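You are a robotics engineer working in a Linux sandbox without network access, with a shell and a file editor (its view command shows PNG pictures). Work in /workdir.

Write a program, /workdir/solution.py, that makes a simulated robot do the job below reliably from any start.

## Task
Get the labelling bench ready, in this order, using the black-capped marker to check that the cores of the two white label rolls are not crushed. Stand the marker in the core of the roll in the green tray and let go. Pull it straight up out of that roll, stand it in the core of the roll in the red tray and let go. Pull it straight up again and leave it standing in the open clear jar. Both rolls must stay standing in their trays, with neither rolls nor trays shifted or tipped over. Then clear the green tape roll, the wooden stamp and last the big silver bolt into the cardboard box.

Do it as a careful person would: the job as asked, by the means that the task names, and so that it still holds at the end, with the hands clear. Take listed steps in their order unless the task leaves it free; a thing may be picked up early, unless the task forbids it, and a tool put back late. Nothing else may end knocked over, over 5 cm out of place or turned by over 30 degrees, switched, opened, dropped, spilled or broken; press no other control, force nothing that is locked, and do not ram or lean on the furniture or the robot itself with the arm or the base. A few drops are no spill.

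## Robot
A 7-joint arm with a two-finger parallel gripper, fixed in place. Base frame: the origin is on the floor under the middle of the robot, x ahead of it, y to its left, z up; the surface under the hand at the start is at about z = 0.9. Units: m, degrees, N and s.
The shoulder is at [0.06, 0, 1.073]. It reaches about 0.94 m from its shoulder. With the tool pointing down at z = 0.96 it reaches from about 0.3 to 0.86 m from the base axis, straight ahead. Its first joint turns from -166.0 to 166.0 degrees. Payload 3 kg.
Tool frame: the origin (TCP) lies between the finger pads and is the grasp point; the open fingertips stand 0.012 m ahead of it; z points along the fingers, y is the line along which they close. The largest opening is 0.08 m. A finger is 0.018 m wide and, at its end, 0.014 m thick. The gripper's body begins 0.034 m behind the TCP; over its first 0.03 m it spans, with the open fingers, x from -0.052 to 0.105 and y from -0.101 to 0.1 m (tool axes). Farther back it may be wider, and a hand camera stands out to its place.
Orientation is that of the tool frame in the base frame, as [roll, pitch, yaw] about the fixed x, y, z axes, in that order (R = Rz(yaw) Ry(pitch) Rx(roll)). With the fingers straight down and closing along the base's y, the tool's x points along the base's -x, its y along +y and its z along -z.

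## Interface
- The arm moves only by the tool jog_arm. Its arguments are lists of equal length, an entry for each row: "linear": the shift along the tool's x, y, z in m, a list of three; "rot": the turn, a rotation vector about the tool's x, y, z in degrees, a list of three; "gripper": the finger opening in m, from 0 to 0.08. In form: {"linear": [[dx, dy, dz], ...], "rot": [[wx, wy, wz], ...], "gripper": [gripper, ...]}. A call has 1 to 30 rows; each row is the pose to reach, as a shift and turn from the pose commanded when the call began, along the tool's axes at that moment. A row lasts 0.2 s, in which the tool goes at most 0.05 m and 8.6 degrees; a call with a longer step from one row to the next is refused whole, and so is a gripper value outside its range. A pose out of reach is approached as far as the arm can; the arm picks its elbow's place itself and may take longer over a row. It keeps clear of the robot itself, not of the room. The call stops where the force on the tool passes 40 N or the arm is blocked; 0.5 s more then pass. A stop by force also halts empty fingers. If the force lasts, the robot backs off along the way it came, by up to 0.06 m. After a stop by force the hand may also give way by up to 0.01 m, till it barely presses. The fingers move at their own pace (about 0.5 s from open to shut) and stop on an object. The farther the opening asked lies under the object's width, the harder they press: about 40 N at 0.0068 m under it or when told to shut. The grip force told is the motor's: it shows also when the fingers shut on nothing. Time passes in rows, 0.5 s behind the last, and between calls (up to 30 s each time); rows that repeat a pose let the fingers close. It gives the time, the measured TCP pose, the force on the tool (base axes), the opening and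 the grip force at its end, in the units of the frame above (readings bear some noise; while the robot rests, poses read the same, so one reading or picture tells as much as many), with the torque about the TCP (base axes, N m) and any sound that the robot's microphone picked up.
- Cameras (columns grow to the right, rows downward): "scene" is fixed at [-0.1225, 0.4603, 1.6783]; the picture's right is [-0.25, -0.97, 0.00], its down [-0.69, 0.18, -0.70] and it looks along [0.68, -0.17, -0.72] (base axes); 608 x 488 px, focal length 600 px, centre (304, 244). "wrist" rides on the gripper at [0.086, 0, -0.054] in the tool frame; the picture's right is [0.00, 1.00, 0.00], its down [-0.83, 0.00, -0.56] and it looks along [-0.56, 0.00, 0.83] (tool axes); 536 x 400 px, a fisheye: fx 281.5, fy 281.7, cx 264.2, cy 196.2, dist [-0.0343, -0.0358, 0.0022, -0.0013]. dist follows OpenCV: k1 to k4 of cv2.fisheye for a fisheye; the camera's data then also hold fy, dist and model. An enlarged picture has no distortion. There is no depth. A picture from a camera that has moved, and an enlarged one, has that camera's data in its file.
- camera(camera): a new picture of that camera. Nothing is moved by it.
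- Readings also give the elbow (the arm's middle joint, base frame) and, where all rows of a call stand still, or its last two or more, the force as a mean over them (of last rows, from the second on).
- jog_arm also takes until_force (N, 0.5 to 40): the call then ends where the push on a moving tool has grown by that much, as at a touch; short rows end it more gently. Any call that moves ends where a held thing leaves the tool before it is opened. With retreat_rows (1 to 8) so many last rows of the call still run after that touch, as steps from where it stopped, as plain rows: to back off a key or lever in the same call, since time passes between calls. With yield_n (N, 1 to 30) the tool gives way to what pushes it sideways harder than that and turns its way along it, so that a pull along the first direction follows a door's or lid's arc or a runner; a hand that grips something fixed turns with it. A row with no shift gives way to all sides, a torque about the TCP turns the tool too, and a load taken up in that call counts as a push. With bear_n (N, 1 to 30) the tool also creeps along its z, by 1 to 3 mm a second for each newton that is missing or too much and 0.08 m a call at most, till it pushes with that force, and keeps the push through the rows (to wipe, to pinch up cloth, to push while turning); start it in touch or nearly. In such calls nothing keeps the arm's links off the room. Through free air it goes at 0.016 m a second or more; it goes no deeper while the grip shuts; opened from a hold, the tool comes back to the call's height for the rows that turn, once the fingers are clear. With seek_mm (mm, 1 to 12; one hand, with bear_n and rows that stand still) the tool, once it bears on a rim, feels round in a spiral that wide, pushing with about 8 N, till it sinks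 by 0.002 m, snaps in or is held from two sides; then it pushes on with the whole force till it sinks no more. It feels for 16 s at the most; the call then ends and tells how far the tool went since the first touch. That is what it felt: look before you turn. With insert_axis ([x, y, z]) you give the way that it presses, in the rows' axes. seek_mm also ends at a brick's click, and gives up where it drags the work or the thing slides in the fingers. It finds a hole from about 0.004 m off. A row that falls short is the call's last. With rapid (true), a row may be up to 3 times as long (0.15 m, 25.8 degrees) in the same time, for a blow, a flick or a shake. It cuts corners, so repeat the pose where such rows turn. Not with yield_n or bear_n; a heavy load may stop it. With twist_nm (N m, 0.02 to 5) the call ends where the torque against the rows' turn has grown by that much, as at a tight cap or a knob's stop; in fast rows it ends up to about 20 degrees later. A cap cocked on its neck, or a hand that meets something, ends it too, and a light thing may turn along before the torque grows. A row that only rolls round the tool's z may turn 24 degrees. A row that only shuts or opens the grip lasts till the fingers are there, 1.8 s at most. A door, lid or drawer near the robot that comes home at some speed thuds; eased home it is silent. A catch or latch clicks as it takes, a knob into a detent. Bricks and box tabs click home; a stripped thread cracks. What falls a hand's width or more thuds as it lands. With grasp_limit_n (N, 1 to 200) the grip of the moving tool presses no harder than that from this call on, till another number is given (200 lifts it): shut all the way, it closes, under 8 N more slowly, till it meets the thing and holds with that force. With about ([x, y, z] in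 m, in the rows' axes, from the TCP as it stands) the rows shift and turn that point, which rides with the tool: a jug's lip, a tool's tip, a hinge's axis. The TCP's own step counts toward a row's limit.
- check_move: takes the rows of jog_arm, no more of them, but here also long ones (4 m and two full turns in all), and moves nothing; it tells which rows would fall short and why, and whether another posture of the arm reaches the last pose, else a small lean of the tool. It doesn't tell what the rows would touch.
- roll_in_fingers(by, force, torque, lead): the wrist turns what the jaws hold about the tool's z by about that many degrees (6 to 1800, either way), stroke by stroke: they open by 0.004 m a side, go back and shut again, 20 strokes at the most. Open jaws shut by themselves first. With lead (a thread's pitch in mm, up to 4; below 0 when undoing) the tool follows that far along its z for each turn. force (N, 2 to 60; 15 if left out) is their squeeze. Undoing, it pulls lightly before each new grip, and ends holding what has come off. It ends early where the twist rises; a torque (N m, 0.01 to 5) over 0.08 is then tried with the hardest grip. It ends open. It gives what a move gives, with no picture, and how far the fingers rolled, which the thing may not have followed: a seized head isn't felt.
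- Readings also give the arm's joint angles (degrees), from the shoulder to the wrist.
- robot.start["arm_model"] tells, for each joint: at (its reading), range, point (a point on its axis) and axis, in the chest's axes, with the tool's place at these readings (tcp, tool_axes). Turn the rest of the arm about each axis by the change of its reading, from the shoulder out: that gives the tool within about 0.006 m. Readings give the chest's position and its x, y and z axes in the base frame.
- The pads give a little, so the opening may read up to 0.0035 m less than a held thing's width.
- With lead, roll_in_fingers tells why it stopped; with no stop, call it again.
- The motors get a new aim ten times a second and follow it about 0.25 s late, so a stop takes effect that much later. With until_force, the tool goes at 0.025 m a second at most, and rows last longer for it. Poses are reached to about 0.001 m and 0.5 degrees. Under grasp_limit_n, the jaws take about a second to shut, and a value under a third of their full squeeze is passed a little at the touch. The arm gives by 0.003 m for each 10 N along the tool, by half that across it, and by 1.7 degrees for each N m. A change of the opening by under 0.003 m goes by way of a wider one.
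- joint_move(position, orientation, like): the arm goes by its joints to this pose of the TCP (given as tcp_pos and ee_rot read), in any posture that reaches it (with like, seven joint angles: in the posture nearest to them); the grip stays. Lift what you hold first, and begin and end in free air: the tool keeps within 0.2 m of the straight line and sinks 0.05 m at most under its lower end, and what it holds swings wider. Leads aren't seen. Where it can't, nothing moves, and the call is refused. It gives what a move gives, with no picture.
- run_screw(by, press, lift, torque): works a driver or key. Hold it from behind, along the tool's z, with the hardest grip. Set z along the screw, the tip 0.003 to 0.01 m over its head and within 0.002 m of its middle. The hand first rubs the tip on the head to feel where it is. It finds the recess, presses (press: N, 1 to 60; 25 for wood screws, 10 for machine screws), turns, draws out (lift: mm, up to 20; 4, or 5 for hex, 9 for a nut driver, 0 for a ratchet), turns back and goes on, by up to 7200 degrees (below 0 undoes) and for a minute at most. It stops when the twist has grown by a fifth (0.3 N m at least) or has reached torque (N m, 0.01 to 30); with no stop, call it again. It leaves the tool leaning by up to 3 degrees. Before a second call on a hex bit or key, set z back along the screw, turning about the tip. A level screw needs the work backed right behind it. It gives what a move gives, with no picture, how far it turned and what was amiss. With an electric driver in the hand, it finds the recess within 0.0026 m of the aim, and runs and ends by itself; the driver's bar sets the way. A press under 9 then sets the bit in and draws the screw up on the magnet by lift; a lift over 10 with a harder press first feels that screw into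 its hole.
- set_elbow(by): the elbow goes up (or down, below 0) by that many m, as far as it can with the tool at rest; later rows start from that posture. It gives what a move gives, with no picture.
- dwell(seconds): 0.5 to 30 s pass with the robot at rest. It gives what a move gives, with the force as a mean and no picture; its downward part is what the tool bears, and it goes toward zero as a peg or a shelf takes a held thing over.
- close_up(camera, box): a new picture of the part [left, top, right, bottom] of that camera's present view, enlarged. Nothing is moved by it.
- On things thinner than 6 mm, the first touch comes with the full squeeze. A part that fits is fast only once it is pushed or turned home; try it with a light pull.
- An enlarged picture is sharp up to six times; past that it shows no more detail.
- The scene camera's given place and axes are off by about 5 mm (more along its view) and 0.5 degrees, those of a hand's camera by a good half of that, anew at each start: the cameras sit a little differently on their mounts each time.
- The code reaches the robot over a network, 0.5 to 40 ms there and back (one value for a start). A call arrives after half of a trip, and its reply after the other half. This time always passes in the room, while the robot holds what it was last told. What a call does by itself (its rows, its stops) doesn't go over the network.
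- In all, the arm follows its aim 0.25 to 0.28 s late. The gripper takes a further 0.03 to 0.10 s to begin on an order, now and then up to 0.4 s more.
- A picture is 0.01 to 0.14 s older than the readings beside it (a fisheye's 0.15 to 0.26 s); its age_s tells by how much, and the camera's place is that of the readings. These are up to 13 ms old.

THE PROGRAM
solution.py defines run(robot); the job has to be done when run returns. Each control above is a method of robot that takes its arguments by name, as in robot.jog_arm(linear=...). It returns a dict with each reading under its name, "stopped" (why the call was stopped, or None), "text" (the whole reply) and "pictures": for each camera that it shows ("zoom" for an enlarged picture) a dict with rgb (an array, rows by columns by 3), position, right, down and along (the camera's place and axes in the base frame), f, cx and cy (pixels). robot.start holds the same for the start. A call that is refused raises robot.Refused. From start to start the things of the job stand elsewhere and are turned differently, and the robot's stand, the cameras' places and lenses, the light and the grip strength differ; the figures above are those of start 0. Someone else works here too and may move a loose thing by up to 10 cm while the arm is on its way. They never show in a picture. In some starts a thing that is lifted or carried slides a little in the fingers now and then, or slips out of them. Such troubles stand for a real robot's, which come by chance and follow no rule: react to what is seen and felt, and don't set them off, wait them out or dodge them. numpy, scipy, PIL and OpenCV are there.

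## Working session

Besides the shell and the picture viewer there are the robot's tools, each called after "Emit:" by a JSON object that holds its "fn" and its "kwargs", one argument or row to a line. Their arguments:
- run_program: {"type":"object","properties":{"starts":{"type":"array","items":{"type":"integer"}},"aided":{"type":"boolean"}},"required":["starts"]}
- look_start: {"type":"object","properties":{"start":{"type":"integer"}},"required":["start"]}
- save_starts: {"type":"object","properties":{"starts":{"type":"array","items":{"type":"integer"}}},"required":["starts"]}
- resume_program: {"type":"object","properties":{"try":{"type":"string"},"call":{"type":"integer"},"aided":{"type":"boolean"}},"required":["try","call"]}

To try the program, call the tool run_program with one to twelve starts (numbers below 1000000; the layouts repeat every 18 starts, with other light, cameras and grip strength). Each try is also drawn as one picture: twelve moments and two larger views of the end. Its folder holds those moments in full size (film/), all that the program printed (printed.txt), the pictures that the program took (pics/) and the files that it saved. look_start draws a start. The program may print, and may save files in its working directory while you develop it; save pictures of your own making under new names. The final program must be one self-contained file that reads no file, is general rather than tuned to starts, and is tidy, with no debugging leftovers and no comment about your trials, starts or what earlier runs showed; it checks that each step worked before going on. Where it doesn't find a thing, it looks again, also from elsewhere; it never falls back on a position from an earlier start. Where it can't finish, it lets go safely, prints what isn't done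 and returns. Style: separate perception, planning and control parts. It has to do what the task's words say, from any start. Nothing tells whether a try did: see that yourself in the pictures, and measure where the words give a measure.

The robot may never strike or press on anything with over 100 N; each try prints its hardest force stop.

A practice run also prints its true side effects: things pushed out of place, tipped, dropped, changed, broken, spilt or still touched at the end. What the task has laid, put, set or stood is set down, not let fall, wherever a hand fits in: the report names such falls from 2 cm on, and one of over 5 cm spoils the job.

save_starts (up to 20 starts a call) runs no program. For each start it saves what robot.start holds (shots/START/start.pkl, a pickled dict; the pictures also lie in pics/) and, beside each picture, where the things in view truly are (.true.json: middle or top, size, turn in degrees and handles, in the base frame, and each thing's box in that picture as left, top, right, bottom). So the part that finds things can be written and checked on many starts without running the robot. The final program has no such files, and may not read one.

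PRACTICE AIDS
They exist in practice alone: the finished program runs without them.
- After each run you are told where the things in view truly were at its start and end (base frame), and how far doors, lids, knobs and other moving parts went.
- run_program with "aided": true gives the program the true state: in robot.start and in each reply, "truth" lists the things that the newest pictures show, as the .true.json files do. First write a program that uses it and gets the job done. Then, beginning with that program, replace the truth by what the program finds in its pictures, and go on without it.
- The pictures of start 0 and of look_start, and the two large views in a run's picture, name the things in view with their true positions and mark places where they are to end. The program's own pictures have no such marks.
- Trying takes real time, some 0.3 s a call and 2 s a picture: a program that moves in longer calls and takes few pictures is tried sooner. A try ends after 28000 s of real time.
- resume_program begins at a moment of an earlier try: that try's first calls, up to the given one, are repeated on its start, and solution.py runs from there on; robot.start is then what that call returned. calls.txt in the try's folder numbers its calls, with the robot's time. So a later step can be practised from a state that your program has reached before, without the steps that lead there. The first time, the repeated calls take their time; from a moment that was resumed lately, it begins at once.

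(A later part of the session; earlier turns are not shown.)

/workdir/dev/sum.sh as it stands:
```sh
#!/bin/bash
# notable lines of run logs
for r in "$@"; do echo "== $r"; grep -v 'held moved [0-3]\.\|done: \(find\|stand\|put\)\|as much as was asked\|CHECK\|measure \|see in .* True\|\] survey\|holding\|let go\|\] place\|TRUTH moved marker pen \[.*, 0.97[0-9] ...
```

Emit:
{"fn": "run_program", "kwargs": {
  "starts": [0,1,3,5,6,9,12,13],
  "aided": true
}}

```text
start 0: the program ran to its end; ended at 451 s after 232 calls; force stops 0; side effects: none; picture: runs/021_start0/film.png
truly, at the start (base frame, m): marker pen middle [0.41, 0.31, 0.909], turned -132.0 degrees; pass tray middle [0.552, 0.438, 0.914], turned -135.0 degrees; table stand middle [-0.605, -1.644, 0.37], turned -135.0 degrees; reject tray middle [0.453, 0.537, 0.914], turned -135.0 degrees; sample jar middle [0.366, 0.574, 0.941], turned -135.0 degrees; insulating tape middle [0.575, 0.291, 0.909], turned -128.0 degrees; cardboard box middle [0.633, 0.149, 0.944], turned 57.0 degrees; rubber stamp middle [0.793, 0.226, 0.939], turned -44.0 degrees; bolt middle [0.674, 0.414, 0.909], turned -155.0 degrees; label roll middle [0.552, 0.438, 0.933], turned -135.0 degrees; label roll middle [0.453, 0.537, 0.933], turned -135.0 degrees
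truly, at the end (base frame, m): marker pen middle [0.403, 0.29, 0.909], turned 161.0 degrees; pass tray middle [0.552, 0.438, 0.914], turned -135.0 degrees; reject tray middle [0.453, 0.537, 0.914], turned -135.0 degrees; sample jar middle [0.366, 0.574, 0.941], turned -135.0 degrees; insulating tape middle [0.575, 0.291, 0.909], turned -128.0 degrees; cardboard box middle [0.633, 0.149, 0.944], turned 57.0 degrees; rubber stamp middle [0.793, 0.226, 0.939], turned -44.0 degrees; bolt middle [0.674, 0.414, 0.909], turned -155.0 degrees; label roll middle [0.552, 0.438, 0.933], turned -135.0 degrees; label roll middle [0.453, 0.537, 0.933], turned -135.0 degrees
truly, parts that move: print button slides from 0 (shut) to 2 (open) mm: -0 at the start, -0 to -0 on the way, -0 at the end; top middle fixings cabinet drawer slides from 0 (shut) to 125 (open) mm: 0 at the start, 0 to 0 on the way, 0 at the end; top left fixings cabinet drawer slides from 0 (shut) to 125 (open) mm: 0 at the start, 0 to 0 on the way, 0 at the end; printer lid turns from 0 (shut) to 105 (open) degrees: -0 at the start, -0 to -0 on the way, -0 at the end; right workbench drawer slides from 0 (shut) to 415 (open) mm: 0 at the start, 0 to 0 on the way, 0 at the end; middle left fixings cabinet drawer slides from 0 (shut) to 125 (open) mm: 0 at the start, 0 to 0 on the way, 0 at the end
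NOT done: stand the marker in the green roll
NOT done: stand the marker in the red roll
NOT done: stand the marker in the jar
NOT done: put the tape in the box
NOT done: put the stamp in the box
NOT done: put the bolt in the box

start 1: the program ran to its end; ended at 608 s after 359 calls; force stops 0; side effects: none; picture: runs/021_start1/film.png
truly, at the start (base frame, m): marker pen middle [0.452, -0.099, 0.909], turned -38.0 degrees; pass tray middle [0.6, -0.13, 0.914], turned 180.0 degrees; table stand middle [-1.69, -0.784, 0.37], turned 180.0 degrees; reject tray middle [0.6, 0.01, 0.914], turned 180.0 degrees; sample jar middle [0.565, 0.096, 0.941], turned 180.0 degrees; insulating tape middle [0.587, -0.385, 0.909], turned 179.0 degrees; cardboard box middle [0.443, -0.384, 0.944], turned -16.0 degrees; rubber stamp middle [0.733, -0.381, 0.939], turned 52.0 degrees; bolt middle [0.694, -0.252, 0.909], turned 165.0 degrees; label roll middle [0.6, -0.13, 0.933], turned 180.0 degrees; label roll middle [0.6, 0.01, 0.933], turned 180.0 degrees; cable tie middle [0.445, -0.553, 0.902], turned -90.0 degrees; cable tie middle [0.466, -0.553, 0.902], turned -87.0 degrees; cable tie middle [0.487, -0.553, 0.902], turned -84.0 degrees
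truly, at the end (base frame, m): marker pen middle [0.564, 0.094, 0.971], turned -5.0 degrees; pass tray middle [0.6, -0.13, 0.914], turned 180.0 degrees; table stand middle [-1.69, -0.784, 0.37], turned 180.0 degrees; reject tray middle [0.6, 0.01, 0.914], turned 180.0 degrees; sample jar middle [0.565, 0.096, 0.941], turned 180.0 degrees; insulating tape middle [0.461, -0.392, 0.913], turned 44.0 degrees; cardboard box middle [0.443, -0.384, 0.944], turned -16.0 degrees; rubber stamp middle [0.411, -0.374, 0.943], turned 65.0 degrees; bolt middle [0.465, -0.39, 0.932], turned 118.0 degrees; label roll middle [0.6, -0.13, 0.933], turned 180.0 degrees; label roll middle [0.6, 0.01, 0.933], turned -180.0 degrees; cable tie middle [0.445, -0.553, 0.902], turned -90.0 degrees; cable tie middle [0.466, -0.553, 0.902], turned -87.0 degrees; cable tie middle [0.487, -0.553, 0.902], turned -84.0 degrees; jar lid middle [0.729, -0.051, 0.907], turned 4.0 degrees
truly, parts that move: print button slides from 0 (shut) to 2 (open) mm: -0 at the start, -0 to -0 on the way, -0 at the end; printer lid turns from 0 (shut) to 105 (open) degrees: -0 at the start, -0 to -0 on the way, -0 at the end; top left fixings cabinet drawer slides from 0 (shut) to 125 (open) mm: 0 at the start, 0 to 0 on the way, 0 at the end; top middle fixings cabinet drawer slides from 0 (shut) to 125 (open) mm: 0 at the start, 0 to 0 on the way, 0 at the end; top right fixings cabinet drawer slides from 0 (shut) to 125 (open) mm: 0 at the start, 0 to 0 on the way, 0 at the end; middle middle fixings cabinet drawer slides from 0 (shut) to 125 (open) mm: 0 at the start, 0 to 0 on the way, 0 at the end; middle left fixings cabinet drawer slides from 0 (shut) to 125 (open) mm: 0 at the start, 0 to 0 on the way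, 0 at the end; bottom left fixings cabinet drawer slides from 0 (shut) to 125 (open) mm: 0 at the start, 0 to 0 on the way, 0 at the end

start 3: the program ran to its end; ended at 875 s after 430 calls; force stops 0; side effects: none; picture: runs/021_start3/film.png
truly, at the start (base frame, m): marker pen middle [0.429, 0.192, 0.909], turned 132.0 degrees; pass tray middle [0.516, 0.403, 0.914], turned -135.0 degrees; table stand middle [-0.64, -1.679, 0.37], turned -135.0 degrees; reject tray middle [0.417, 0.502, 0.914], turned -135.0 degrees; sample jar middle [0.308, 0.332, 0.941], turned 95.0 degrees; insulating tape middle [0.661, 0.128, 0.909], turned -164.0 degrees; cardboard box middle [0.844, 0.225, 0.944], turned -145.0 degrees; rubber stamp middle [0.694, 0.532, 0.939], turned -166.0 degrees; bolt middle [0.561, 0.227, 0.909], turned 32.0 degrees; label roll middle [0.516, 0.403, 0.933], turned -135.0 degrees; label roll middle [0.417, 0.502, 0.933], turned -135.0 degrees
truly, at the end (base frame, m): pass tray middle [0.515, 0.402, 0.914], turned -134.0 degrees; table stand middle [-0.64, -1.679, 0.37], turned -135.0 degrees; reject tray middle [0.417, 0.502, 0.914], turned -135.0 degrees; insulating tape middle [0.828, 0.215, 0.913], turned -31.0 degrees; cardboard box middle [0.844, 0.225, 0.944], turned -145.0 degrees; rubber stamp middle [0.861, 0.23, 0.928], turned 143.0 degrees; bolt middle [0.815, 0.248, 0.912], turned -147.0 degrees; label roll middle [0.516, 0.403, 0.933], turned -135.0 degrees; label roll middle [0.417, 0.502, 0.933], turned -135.0 degrees; top middle fixings cabinet drawer middle [0.933, 0.424, 1.132], slid to 0.0 (shut 0.0, open 0.125); middle middle fixings cabinet drawer middle [0.933, 0.424, 1.035], slid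 to 0.0 (shut 0.0, open 0.125); top right fixings cabinet drawer middle [1.025, 0.333, 1.132], slid to 0.0 (shut 0.0, open 0.125); small bolt middle [0.933, 0.426, 1.012], turned -32.0 degrees; middle right fixings cabinet drawer middle [1.025, 0.333, 1.035], slid to 0.0 (shut 0.0, open 0.125); small nut middle [1.026, 0.334, 1.011], turned -135.0 degrees; bottom middle fixings cabinet drawer middle [0.933, 0.424, 0.938], slid to 0.0 (shut 0.0, open 0.125)
truly, parts that move: print button slides from 0 (shut) to 2 (open) mm: -0 at the start, -0 to -0 on the way, -0 at the end; printer lid turns from 0 (shut) to 105 (open) degrees: -0 at the start, -0 to -0 on the way, -0 at the end; top middle fixings cabinet drawer slides from 0 (shut) to 125 (open) mm: 0 at the start, 0 to 0 on the way, 0 at the end; top left fixings cabinet drawer slides from 0 (shut) to 125 (open) mm: 0 at the start, 0 to 0 on the way, 0 at the end; top right fixings cabinet drawer slides from 0 (shut) to 125 (open) mm: 0 at the start, 0 to 0 on the way, 0 at the end; middle middle fixings cabinet drawer slides from 0 (shut) to 125 (open) mm: 0 at the start, 0 to 0 on the way, 0 at the end; middle left fixings cabinet drawer slides from 0 (shut) to 125 (open) mm: 0 at the start, 0 to 0 on the way, 0 at the end; bottom left fixings cabinet drawer slides from 0 (shut) to 125 (open) mm: 0 at the start, 0 to 0 on the way, 0 at the end

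start 5: the program ran to its end; ended at 774 s after 440 calls; force stops 0; side effects: none; picture: runs/021_start5/film.png
truly, at the start (base frame, m): marker pen middle [0.454, -0.11, 0.909], turned 12.0 degrees; pass tray middle [0.65, -0.08, 0.914], turned -180.0 degrees; table stand middle [-1.64, -0.735, 0.37], turned -180.0 degrees; reject tray middle [0.65, 0.06, 0.914], turned -180.0 degrees; sample jar middle [0.454, 0.106, 0.941], turned 1.0 degrees; insulating tape middle [0.691, -0.203, 0.909], turned 75.0 degrees; cardboard box middle [0.532, -0.331, 0.944], turned -20.0 degrees; rubber stamp middle [0.667, -0.492, 0.939], turned 118.0 degrees; bolt middle [0.519, -0.041, 0.909], turned 96.0 degrees; label roll middle [0.65, -0.08, 0.933], turned -180.0 degrees; label roll middle [0.65, 0.06, 0.933], turned -180.0 degrees; cable tie middle [0.495, -0.503, 0.902], turned -90.0 degrees; cable tie middle [0.516, -0.503, 0.902], turned -87.0 degrees; cable tie middle [0.537, -0.503, 0.902], turned -84.0 degrees
truly, at the end (base frame, m): marker pen middle [0.451, 0.108, 0.971], turned -83.0 degrees; pass tray middle [0.65, -0.08, 0.914], turned 180.0 degrees; table stand middle [-1.64, -0.735, 0.37], turned -180.0 degrees; reject tray middle [0.65, 0.06, 0.914], turned 180.0 degrees; sample jar middle [0.454, 0.106, 0.941], turned 1.0 degrees; insulating tape middle [0.508, -0.323, 0.913], turned 84.0 degrees; cardboard box middle [0.534, -0.33, 0.944], turned -19.0 degrees; rubber stamp middle [0.57, -0.323, 0.953], turned -94.0 degrees; bolt middle [0.503, -0.312, 0.931], turned 39.0 degrees; label roll middle [0.651, -0.08, 0.933], turned 180.0 degrees; label roll middle [0.65, 0.06, 0.933], turned 180.0 degrees; cable tie middle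 [0.537, -0.503, 0.902], turned -84.0 degrees; cable tie middle [0.516, -0.503, 0.902], turned -87.0 degrees; cable tie middle [0.495, -0.503, 0.902], turned -90.0 degrees; jar lid middle [0.779, -0.001, 0.907], turned 4.0 degrees; middle left fixings cabinet drawer middle [0.96, -0.231, 1.035], slid to 0.0 (shut 0.0, open 0.125)
truly, parts that move: print button slides from 0 (shut) to 2 (open) mm: -0 at the start, -0 to -0 on the way, -0 at the end; printer lid turns from 0 (shut) to 105 (open) degrees: -0 at the start, -0 to -0 on the way, -0 at the end; top middle fixings cabinet drawer slides from 0 (shut) to 125 (open) mm: 0 at the start, 0 to 0 on the way, 0 at the end; top left fixings cabinet drawer slides from 0 (shut) to 125 (open) mm: 0 at the start, 0 to 0 on the way, 0 at the end; top right fixings cabinet drawer slides from 0 (shut) to 125 (open) mm: 0 at the start, 0 to 0 on the way, 0 at the end; middle middle fixings cabinet drawer slides from 0 (shut) to 125 (open) mm: 0 at the start, 0 to 0 on the way, 0 at the end; middle left fixings cabinet drawer slides from 0 (shut) to 125 (open) mm: 0 at the start, 0 to 0 on the way, 0 at the end; bottom left fixings cabinet drawer slides from 0 (shut) to 125 (open) mm: 0 at the start, 0 to 0 on the way, 0 at the end

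start 6: the program ran to its end; ended at 932 s after 554 calls; force stops 0; side effects: none; picture: runs/021_start6/film.png
truly, at the start (base frame, m): marker pen middle [0.407, 0.223, 0.909], turned -60.0 degrees; pass tray middle [0.552, 0.368, 0.914], turned -135.0 degrees; table stand middle [-0.605, -1.715, 0.37], turned -135.0 degrees; reject tray middle [0.453, 0.467, 0.914], turned -135.0 degrees; sample jar middle [0.366, 0.503, 0.941], turned -135.0 degrees; insulating tape middle [0.444, 0.305, 0.909], turned 14.0 degrees; cardboard box middle [0.853, 0.151, 0.944], turned 20.0 degrees; rubber stamp middle [0.785, 0.338, 0.939], turned 172.0 degrees; bolt middle [0.681, 0.214, 0.909], turned -112.0 degrees; label roll middle [0.552, 0.368, 0.933], turned -135.0 degrees; label roll middle [0.453, 0.467, 0.933], turned -135.0 degrees; print button middle [0.37, 0.613, 0.976], slid to -0.0 (shut 0.0, open 0.002); ink pad middle [0.17, 0.552, 0.908], turned -135.0 degrees; label printer middle [0.371, 0.657, 0.937], turned -45.0 degrees; printer lid middle [0.404, 0.691, 0.98], turned to -0.0 degrees (shut 0.0, open 105.0); lot card middle [0.074, 0.682, 0.9], turned -43.0 degrees
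truly, at the end (base frame, m): marker pen middle [0.367, 0.505, 0.971], turned -168.0 degrees; table stand middle [-0.605, -1.715, 0.37], turned -135.0 degrees; reject tray middle [0.453, 0.467, 0.914], turned -135.0 degrees; sample jar middle [0.366, 0.503, 0.941], turned -135.0 degrees; insulating tape middle [0.836, 0.136, 0.913], turned -61.0 degrees; cardboard box middle [0.855, 0.152, 0.944], turned 20.0 degrees; rubber stamp middle [0.899, 0.168, 0.943], turned 110.0 degrees; bolt middle [0.831, 0.148, 0.926], turned 110.0 degrees; top middle fixings cabinet drawer middle [0.969, 0.389, 1.132], slid to 0.0 (shut 0.0, open 0.125); middle middle fixings cabinet drawer middle [0.969, 0.389, 1.035], slid to 0.0 (shut 0.0, open 0.125); top right fixings cabinet drawer middle [1.06, 0.297, 1.132], slid to 0.0 (shut 0.0, open 0.125); small bolt middle [0.968, 0.391, 1.012], turned -32.0 degrees; middle right fixings cabinet drawer middle [1.06, 0.297, 1.035], slid to 0.0 (shut 0.0, open 0.125); cable tie middle [0.771, -0.011, 0.902], turned -39.0 degrees; small nut middle [1.061, 0.299, 1.011], turned -135.0 degrees; cable tie middle [0.756, -0.026, 0.902], turned -42.0 degrees
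truly, parts that move: print button slides from 0 (shut) to 2 (open) mm: -0 at the start, -0 to -0 on the way, -0 at the end; printer lid turns from 0 (shut) to 105 (open) degrees: -0 at the start, -0 to -0 on the way, -0 at the end; top middle fixings cabinet drawer slides from 0 (shut) to 125 (open) mm: 0 at the start, 0 to 0 on the way, 0 at the end; top left fixings cabinet drawer slides from 0 (shut) to 125 (open) mm: 0 at the start, 0 to 0 on the way, 0 at the end; top right fixings cabinet drawer slides from 0 (shut) to 125 (open) mm: 0 at the start, 0 to 0 on the way, 0 at the end; middle middle fixings cabinet drawer slides from 0 (shut) to 125 (open) mm: 0 at the start, 0 to 0 on the way, 0 at the end; middle left fixings cabinet drawer slides from 0 (shut) to 125 (open) mm: 0 at the start, 0 to 0 on the way, 0 at the end; bottom left fixings cabinet drawer slides from 0 (shut) to 125 (open) mm: 0 at the start, 0 to 0 on the way, 0 at the end

start 9: the program ran to its end; ended at 757 s after 442 calls; force stops 0; side effects: none; picture: runs/021_start9/film.png
truly, at the start (base frame, m): marker pen middle [0.516, 0.222, 0.909], turned -90.0 degrees; pass tray middle [0.516, 0.403, 0.914], turned -135.0 degrees; table stand middle [-0.64, -1.679, 0.37], turned -135.0 degrees; reject tray middle [0.417, 0.502, 0.914], turned -135.0 degrees; sample jar middle [0.352, 0.356, 0.941], turned -152.0 degrees; insulating tape middle [0.677, 0.407, 0.909], turned -163.0 degrees; cardboard box middle [0.861, 0.15, 0.944], turned -97.0 degrees; rubber stamp middle [0.692, 0.223, 0.939], turned -121.0 degrees; bolt middle [0.441, 0.156, 0.909], turned -59.0 degrees; label roll middle [0.516, 0.403, 0.933], turned -135.0 degrees; label roll middle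 [0.417, 0.502, 0.933], turned -135.0 degrees; print button middle [0.334, 0.649, 0.976], slid to -0.0 (shut 0.0, open 0.002); printer lid middle [0.369, 0.726, 0.98], turned to -0.0 degrees (shut 0.0, open 105.0); label printer middle [0.335, 0.693, 0.937], turned -45.0 degrees; ink pad middle [0.134, 0.587, 0.908], turned -135.0 degrees; jar lid middle [0.551, 0.55, 0.907], turned 49.0 degrees
truly, at the end (base frame, m): pass tray middle [0.516, 0.403, 0.914], turned -135.0 degrees; table stand middle [-0.64, -1.679, 0.37], turned -135.0 degrees; reject tray middle [0.417, 0.502, 0.914], turned -135.0 degrees; insulating tape middle [0.858, 0.176, 0.913], turned -148.0 degrees; cardboard box middle [0.861, 0.15, 0.944], turned -97.0 degrees; rubber stamp middle [0.848, 0.142, 0.928], turned -36.0 degrees; bolt middle [0.86, 0.122, 0.927], turned 139.0 degrees; label roll middle [0.516, 0.403, 0.933], turned -135.0 degrees; label roll middle [0.417, 0.502, 0.933], turned -135.0 degrees; top right fixings cabinet drawer middle [1.025, 0.333, 1.132], slid to 0.0 (shut 0.0, open 0.125); middle right fixings cabinet drawer middle [1.025, 0.333, 1.035], slid to 0.0 (shut 0.0, open 0.125); cable tie middle [0.735, 0.024, 0.902], turned -39.0 degrees; top middle fixings cabinet drawer middle [0.933, 0.424, 1.132], slid to 0.0 (shut 0.0, open 0.125); small nut middle [1.026, 0.334, 1.011], turned -135.0 degrees; middle middle fixings cabinet drawer middle [0.933, 0.424, 1.035], slid to 0.0 (shut 0.0, open 0.125); cable tie middle [0.721, 0.009, 0.902], turned -42.0 degrees
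truly, parts that move: print button slides from 0 (shut) to 2 (open) mm: -0 at the start, -0 to -0 on the way, -0 at the end; printer lid turns from 0 (shut) to 105 (open) degrees: -0 at the start, -0 to -0 on the way, -0 at the end; top middle fixings cabinet drawer slides from 0 (shut) to 125 (open) mm: 0 at the start, 0 to 0 on the way, 0 at the end; top left fixings cabinet drawer slides from 0 (shut) to 125 (open) mm: 0 at the start, 0 to 0 on the way, 0 at the end; top right fixings cabinet drawer slides from 0 (shut) to 125 (open) mm: 0 at the start, 0 to 0 on the way, 0 at the end; middle middle fixings cabinet drawer slides from 0 (shut) to 125 (open) mm: 0 at the start, 0 to 0 on the way, 0 at the end; middle left fixings cabinet drawer slides from 0 (shut) to 125 (open) mm: 0 at the start, 0 to 0 on the way, 0 at the end; bottom left fixings cabinet drawer slides from 0 (shut) to 125 (open) mm: 0 at the start, 0 to 0 on the way, 0 at the end

start 12: the program ran to its end; ended at 747 s after 439 calls; force stops 0; side effects: none; picture: runs/021_start12/film.png
truly, at the start (base frame, m): marker pen middle [0.366, 0.274, 0.909], turned -42.0 degrees; pass tray middle [0.481, 0.368, 0.914], turned -135.0 degrees; table stand middle [-0.675, -1.715, 0.37], turned -135.0 degrees; reject tray middle [0.382, 0.467, 0.914], turned -135.0 degrees; sample jar middle [0.477, 0.532, 0.941], turned -127.0 degrees; insulating tape middle [0.529, 0.107, 0.909], turned -55.0 degrees; cardboard box middle [0.712, 0.151, 0.944], turned -159.0 degrees; rubber stamp middle [0.796, 0.266, 0.939], turned -16.0 degrees; bolt middle [0.464, 0.066, 0.909], turned 149.0 degrees; label roll middle [0.481, 0.368, 0.933], turned -135.0 degrees; label roll middle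 [0.382, 0.467, 0.933], turned -135.0 degrees; print button middle [0.299, 0.613, 0.976], slid to -0.0 (shut 0.0, open 0.002); top left fixings cabinet drawer middle [0.807, 0.48, 1.132], slid to 0.0 (shut 0.0, open 0.125); jar lid middle [0.435, 0.603, 0.907], turned 161.0 degrees
truly, at the end (base frame, m): pass tray middle [0.481, 0.368, 0.914], turned -135.0 degrees; table stand middle [-0.675, -1.715, 0.37], turned -135.0 degrees; reject tray middle [0.382, 0.467, 0.914], turned -135.0 degrees; insulating tape middle [0.731, 0.156, 0.913], turned -134.0 degrees; cardboard box middle [0.712, 0.151, 0.944], turned -159.0 degrees; rubber stamp middle [0.682, 0.14, 0.943], turned -67.0 degrees; bolt middle [0.732, 0.16, 0.932], turned 119.0 degrees; label roll middle [0.481, 0.368, 0.933], turned -135.0 degrees; label roll middle [0.382, 0.467, 0.933], turned -135.0 degrees; cable tie middle [0.7, -0.011, 0.902], turned -39.0 degrees; cable tie middle [0.685, -0.026, 0.902], turned -42.0 degrees; cable tie middle [0.67, -0.041, 0.902], turned -45.0 degrees; top middle fixings cabinet drawer middle [0.898, 0.389, 1.132], slid to 0.0 (shut 0.0, open 0.125); middle middle fixings cabinet drawer middle [0.898, 0.389, 1.035], slid to 0.0 (shut 0.0, open 0.125); small bolt middle [0.898, 0.391, 1.012], turned -32.0 degrees; top left fixings cabinet drawer middle [0.807, 0.48, 1.132], slid to 0.0 (shut 0.0, open 0.125)
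truly, parts that move: print button slides from 0 (shut) to 2 (open) mm: -0 at the start, -0 to -0 on the way, -0 at the end; top left fixings cabinet drawer slides from 0 (shut) to 125 (open) mm: 0 at the start, 0 to 0 on the way, 0 at the end; printer lid turns from 0 (shut) to 105 (open) degrees: -0 at the start, -0 to -0 on the way, -0 at the end; top middle fixings cabinet drawer slides from 0 (shut) to 125 (open) mm: 0 at the start, 0 to 0 on the way, 0 at the end; top right fixings cabinet drawer slides from 0 (shut) to 125 (open) mm: 0 at the start, 0 to 0 on the way, 0 at the end; middle middle fixings cabinet drawer slides from 0 (shut) to 125 (open) mm: 0 at the start, 0 to 0 on the way, 0 at the end; middle left fixings cabinet drawer slides from 0 (shut) to 125 (open) mm: 0 at the start, 0 to 0 on the way, 0 at the end; bottom left fixings cabinet drawer slides from 0 (shut) to 125 (open) mm: 0 at the start, 0 to 0 on the way, 0 at the end

start 13: the program ran to its end; ended at 1009 s after 551 calls; force stops 0; side effects: stamp on the floor; picture: runs/021_start13/film.png
truly, at the start (base frame, m): marker pen middle [0.402, 0.274, 0.909], turned 149.0 degrees; pass tray middle [0.587, 0.403, 0.914], turned -135.0 degrees; table stand middle [-0.569, -1.679, 0.37], turned -135.0 degrees; reject tray middle [0.488, 0.502, 0.914], turned -135.0 degrees; sample jar middle [0.402, 0.539, 0.941], turned -135.0 degrees; insulating tape middle [0.573, 0.112, 0.909], turned -56.0 degrees; cardboard box middle [0.78, 0.218, 0.944], turned 156.0 degrees; rubber stamp middle [0.901, 0.129, 0.939], turned 161.0 degrees; bolt middle [0.504, 0.336, 0.909], turned 42.0 degrees; label roll middle [0.587, 0.403, 0.933], turned -135.0 degrees; label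 roll middle [0.488, 0.502, 0.933], turned -135.0 degrees; ink pad middle [0.205, 0.587, 0.908], turned -135.0 degrees; print button middle [0.405, 0.649, 0.976], slid to -0.0 (shut 0.0, open 0.002); lot card middle [0.11, 0.718, 0.9], turned -43.0 degrees; label printer middle [0.406, 0.693, 0.937], turned -45.0 degrees; printer lid middle [0.44, 0.726, 0.98], turned to -0.0 degrees (shut 0.0, open 105.0)
truly, at the end (base frame, m): marker pen middle [0.403, 0.537, 0.971], turned 68.0 degrees; pass tray middle [0.587, 0.403, 0.914], turned -135.0 degrees; table stand middle [-0.569, -1.679, 0.37], turned -135.0 degrees; reject tray middle [0.488, 0.502, 0.914], turned -135.0 degrees; sample jar middle [0.402, 0.539, 0.941], turned -135.0 degrees; insulating tape middle [0.759, 0.224, 0.913], turned 84.0 degrees; cardboard box middle [0.78, 0.218, 0.944], turned 156.0 degrees; rubber stamp middle [1.078, -0.025, 0.016], turned -24.0 degrees; bolt middle [0.504, 0.336, 0.909], turned 42.0 degrees; label roll middle [0.587, 0.403, 0.933], turned -135.0 degrees; label roll middle [0.488, 0.502, 0.933], turned -135.0 degrees
truly, parts that move: print button slides from 0 (shut) to 2 (open) mm: -0 at the start, -0 to -0 on the way, -0 at the end; printer lid turns from 0 (shut) to 105 (open) degrees: -0 at the start, -0 to -0 on the way, -0 at the end; top left fixings cabinet drawer slides from 0 (shut) to 125 (open) mm: 0 at the start, 0 to 0 on the way, 0 at the end; top middle fixings cabinet drawer slides from 0 (shut) to 125 (open) mm: 0 at the start, 0 to 0 on the way, 0 at the end; middle left fixings cabinet drawer slides from 0 (shut) to 125 (open) mm: 0 at the start, 0 to 0 on the way, 0 at the end; bottom left fixings cabinet drawer slides from 0 (shut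) to 125 (open) mm: 0 at the start, 0 to 0 on the way, 0 at the end; right workbench drawer slides from 0 (shut) to 415 (open) mm: 0 at the start, 0 to 0 on the way, 0 at the end; middle middle fixings cabinet drawer slides from 0 (shut) to 125 (open) mm: 0 at the start, 0 to 0 on the way, 0 at the end
NOT done: put the stamp in the box
NOT done: put the bolt in the box
```

```bash
cd /workdir && ls runs | tail -12 && wc -l src/*.py && W=170 dev/sum.sh runs/021_start0 | grep -v "changed [0-9]\{4\}\|^real\|elbow\|arrived True" | head -150
```

```text
020_start83
020_start84
020_start85
020_start88
021_start0
021_start1
021_start12
021_start13
021_start3
021_start5
021_start6
021_start9
  287 src/a_geometry.py
  515 src/b_perception.py
  448 src/c_planning.py
  118 src/d_control.py
  641 src/e_job.py
 2009 total
== runs/021_start0
[65 168s] DROPPED marker [0.4232 0.3136 1.024 ]
[66 169s] SETBACK a move fell short (the held thing left the tool)
[68 174s] FIND AGAIN marker
[77 190s] NEARBY True marker:-192.3,-72.3,0.4 m0.60 [ 0.09 -1.    0.  ] 0
[86 204s] TRACKED 78mm marker:-266.6,-96.2,0.4 m0.59
[90 211s] TRACKED 63mm marker:-327.3,-114.0,0.4 m0.61
[94 216s] SETBACK the marker does not stay in place
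[105 241s] TRACKED 24mm marker:-332.0,-102.1,0.4 m0.60
[118 256s] TRACKED 26mm marker:-337.3,-103.2,0.4 m0.59
[126 266s] SETBACK there is no free way to take hold of the marker
[137 293s] TRACKED 25mm marker:-330.4,-102.2,0.4 m0.61
[141 298s] TRACKED 18mm marker:-333.2,-120.4,0.4 m0.57
[150 308s] TRACKED 25mm marker:-338.5,-102.5,0.4 m0.59
[154 313s] TRACKED 28mm marker:-356.9,-121.0,0.4 m0.61
[154 313s] SETBACK the marker does not stay in place
[170 345s] TRACKED 29mm marker:-341.7,-102.5,0.4 m0.60
[174 350s] TRACKED 16mm marker:-337.7,-119.3,0.4 m0.55
[178 355s] SETBACK there is no free way to take hold of the marker
[189 382s] TRACKED 25mm marker:-333.8,-102.4,0.4 m0.60
[193 387s] TRACKED 29mm marker:-354.6,-119.9,0.4 m0.61
[202 397s] SETBACK there is no free way to take hold of the marker
[214 427s] TRACKED 20mm marker:-344.2,-121.4,0.4 m0.61
[223 437s] TRACKED 23mm marker:-338.5,-104.3,0.4 m0.60
[227 442s] TRACKED 18mm marker:-341.8,-121.3,0.4 m0.55
[231 447s] SETBACK there is no free way to take hold of the marker
[232 451s] NOT done: stand the marker in the green roll
[232 451s] NOT done: stand the marker in the red roll
[232 451s] NOT done: stand the marker in the jar
[232 451s] NOT done: put the tape in the box
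[232 451s] NOT done: put the stamp in the box
[232 451s] NOT done: put the bolt in the box
```

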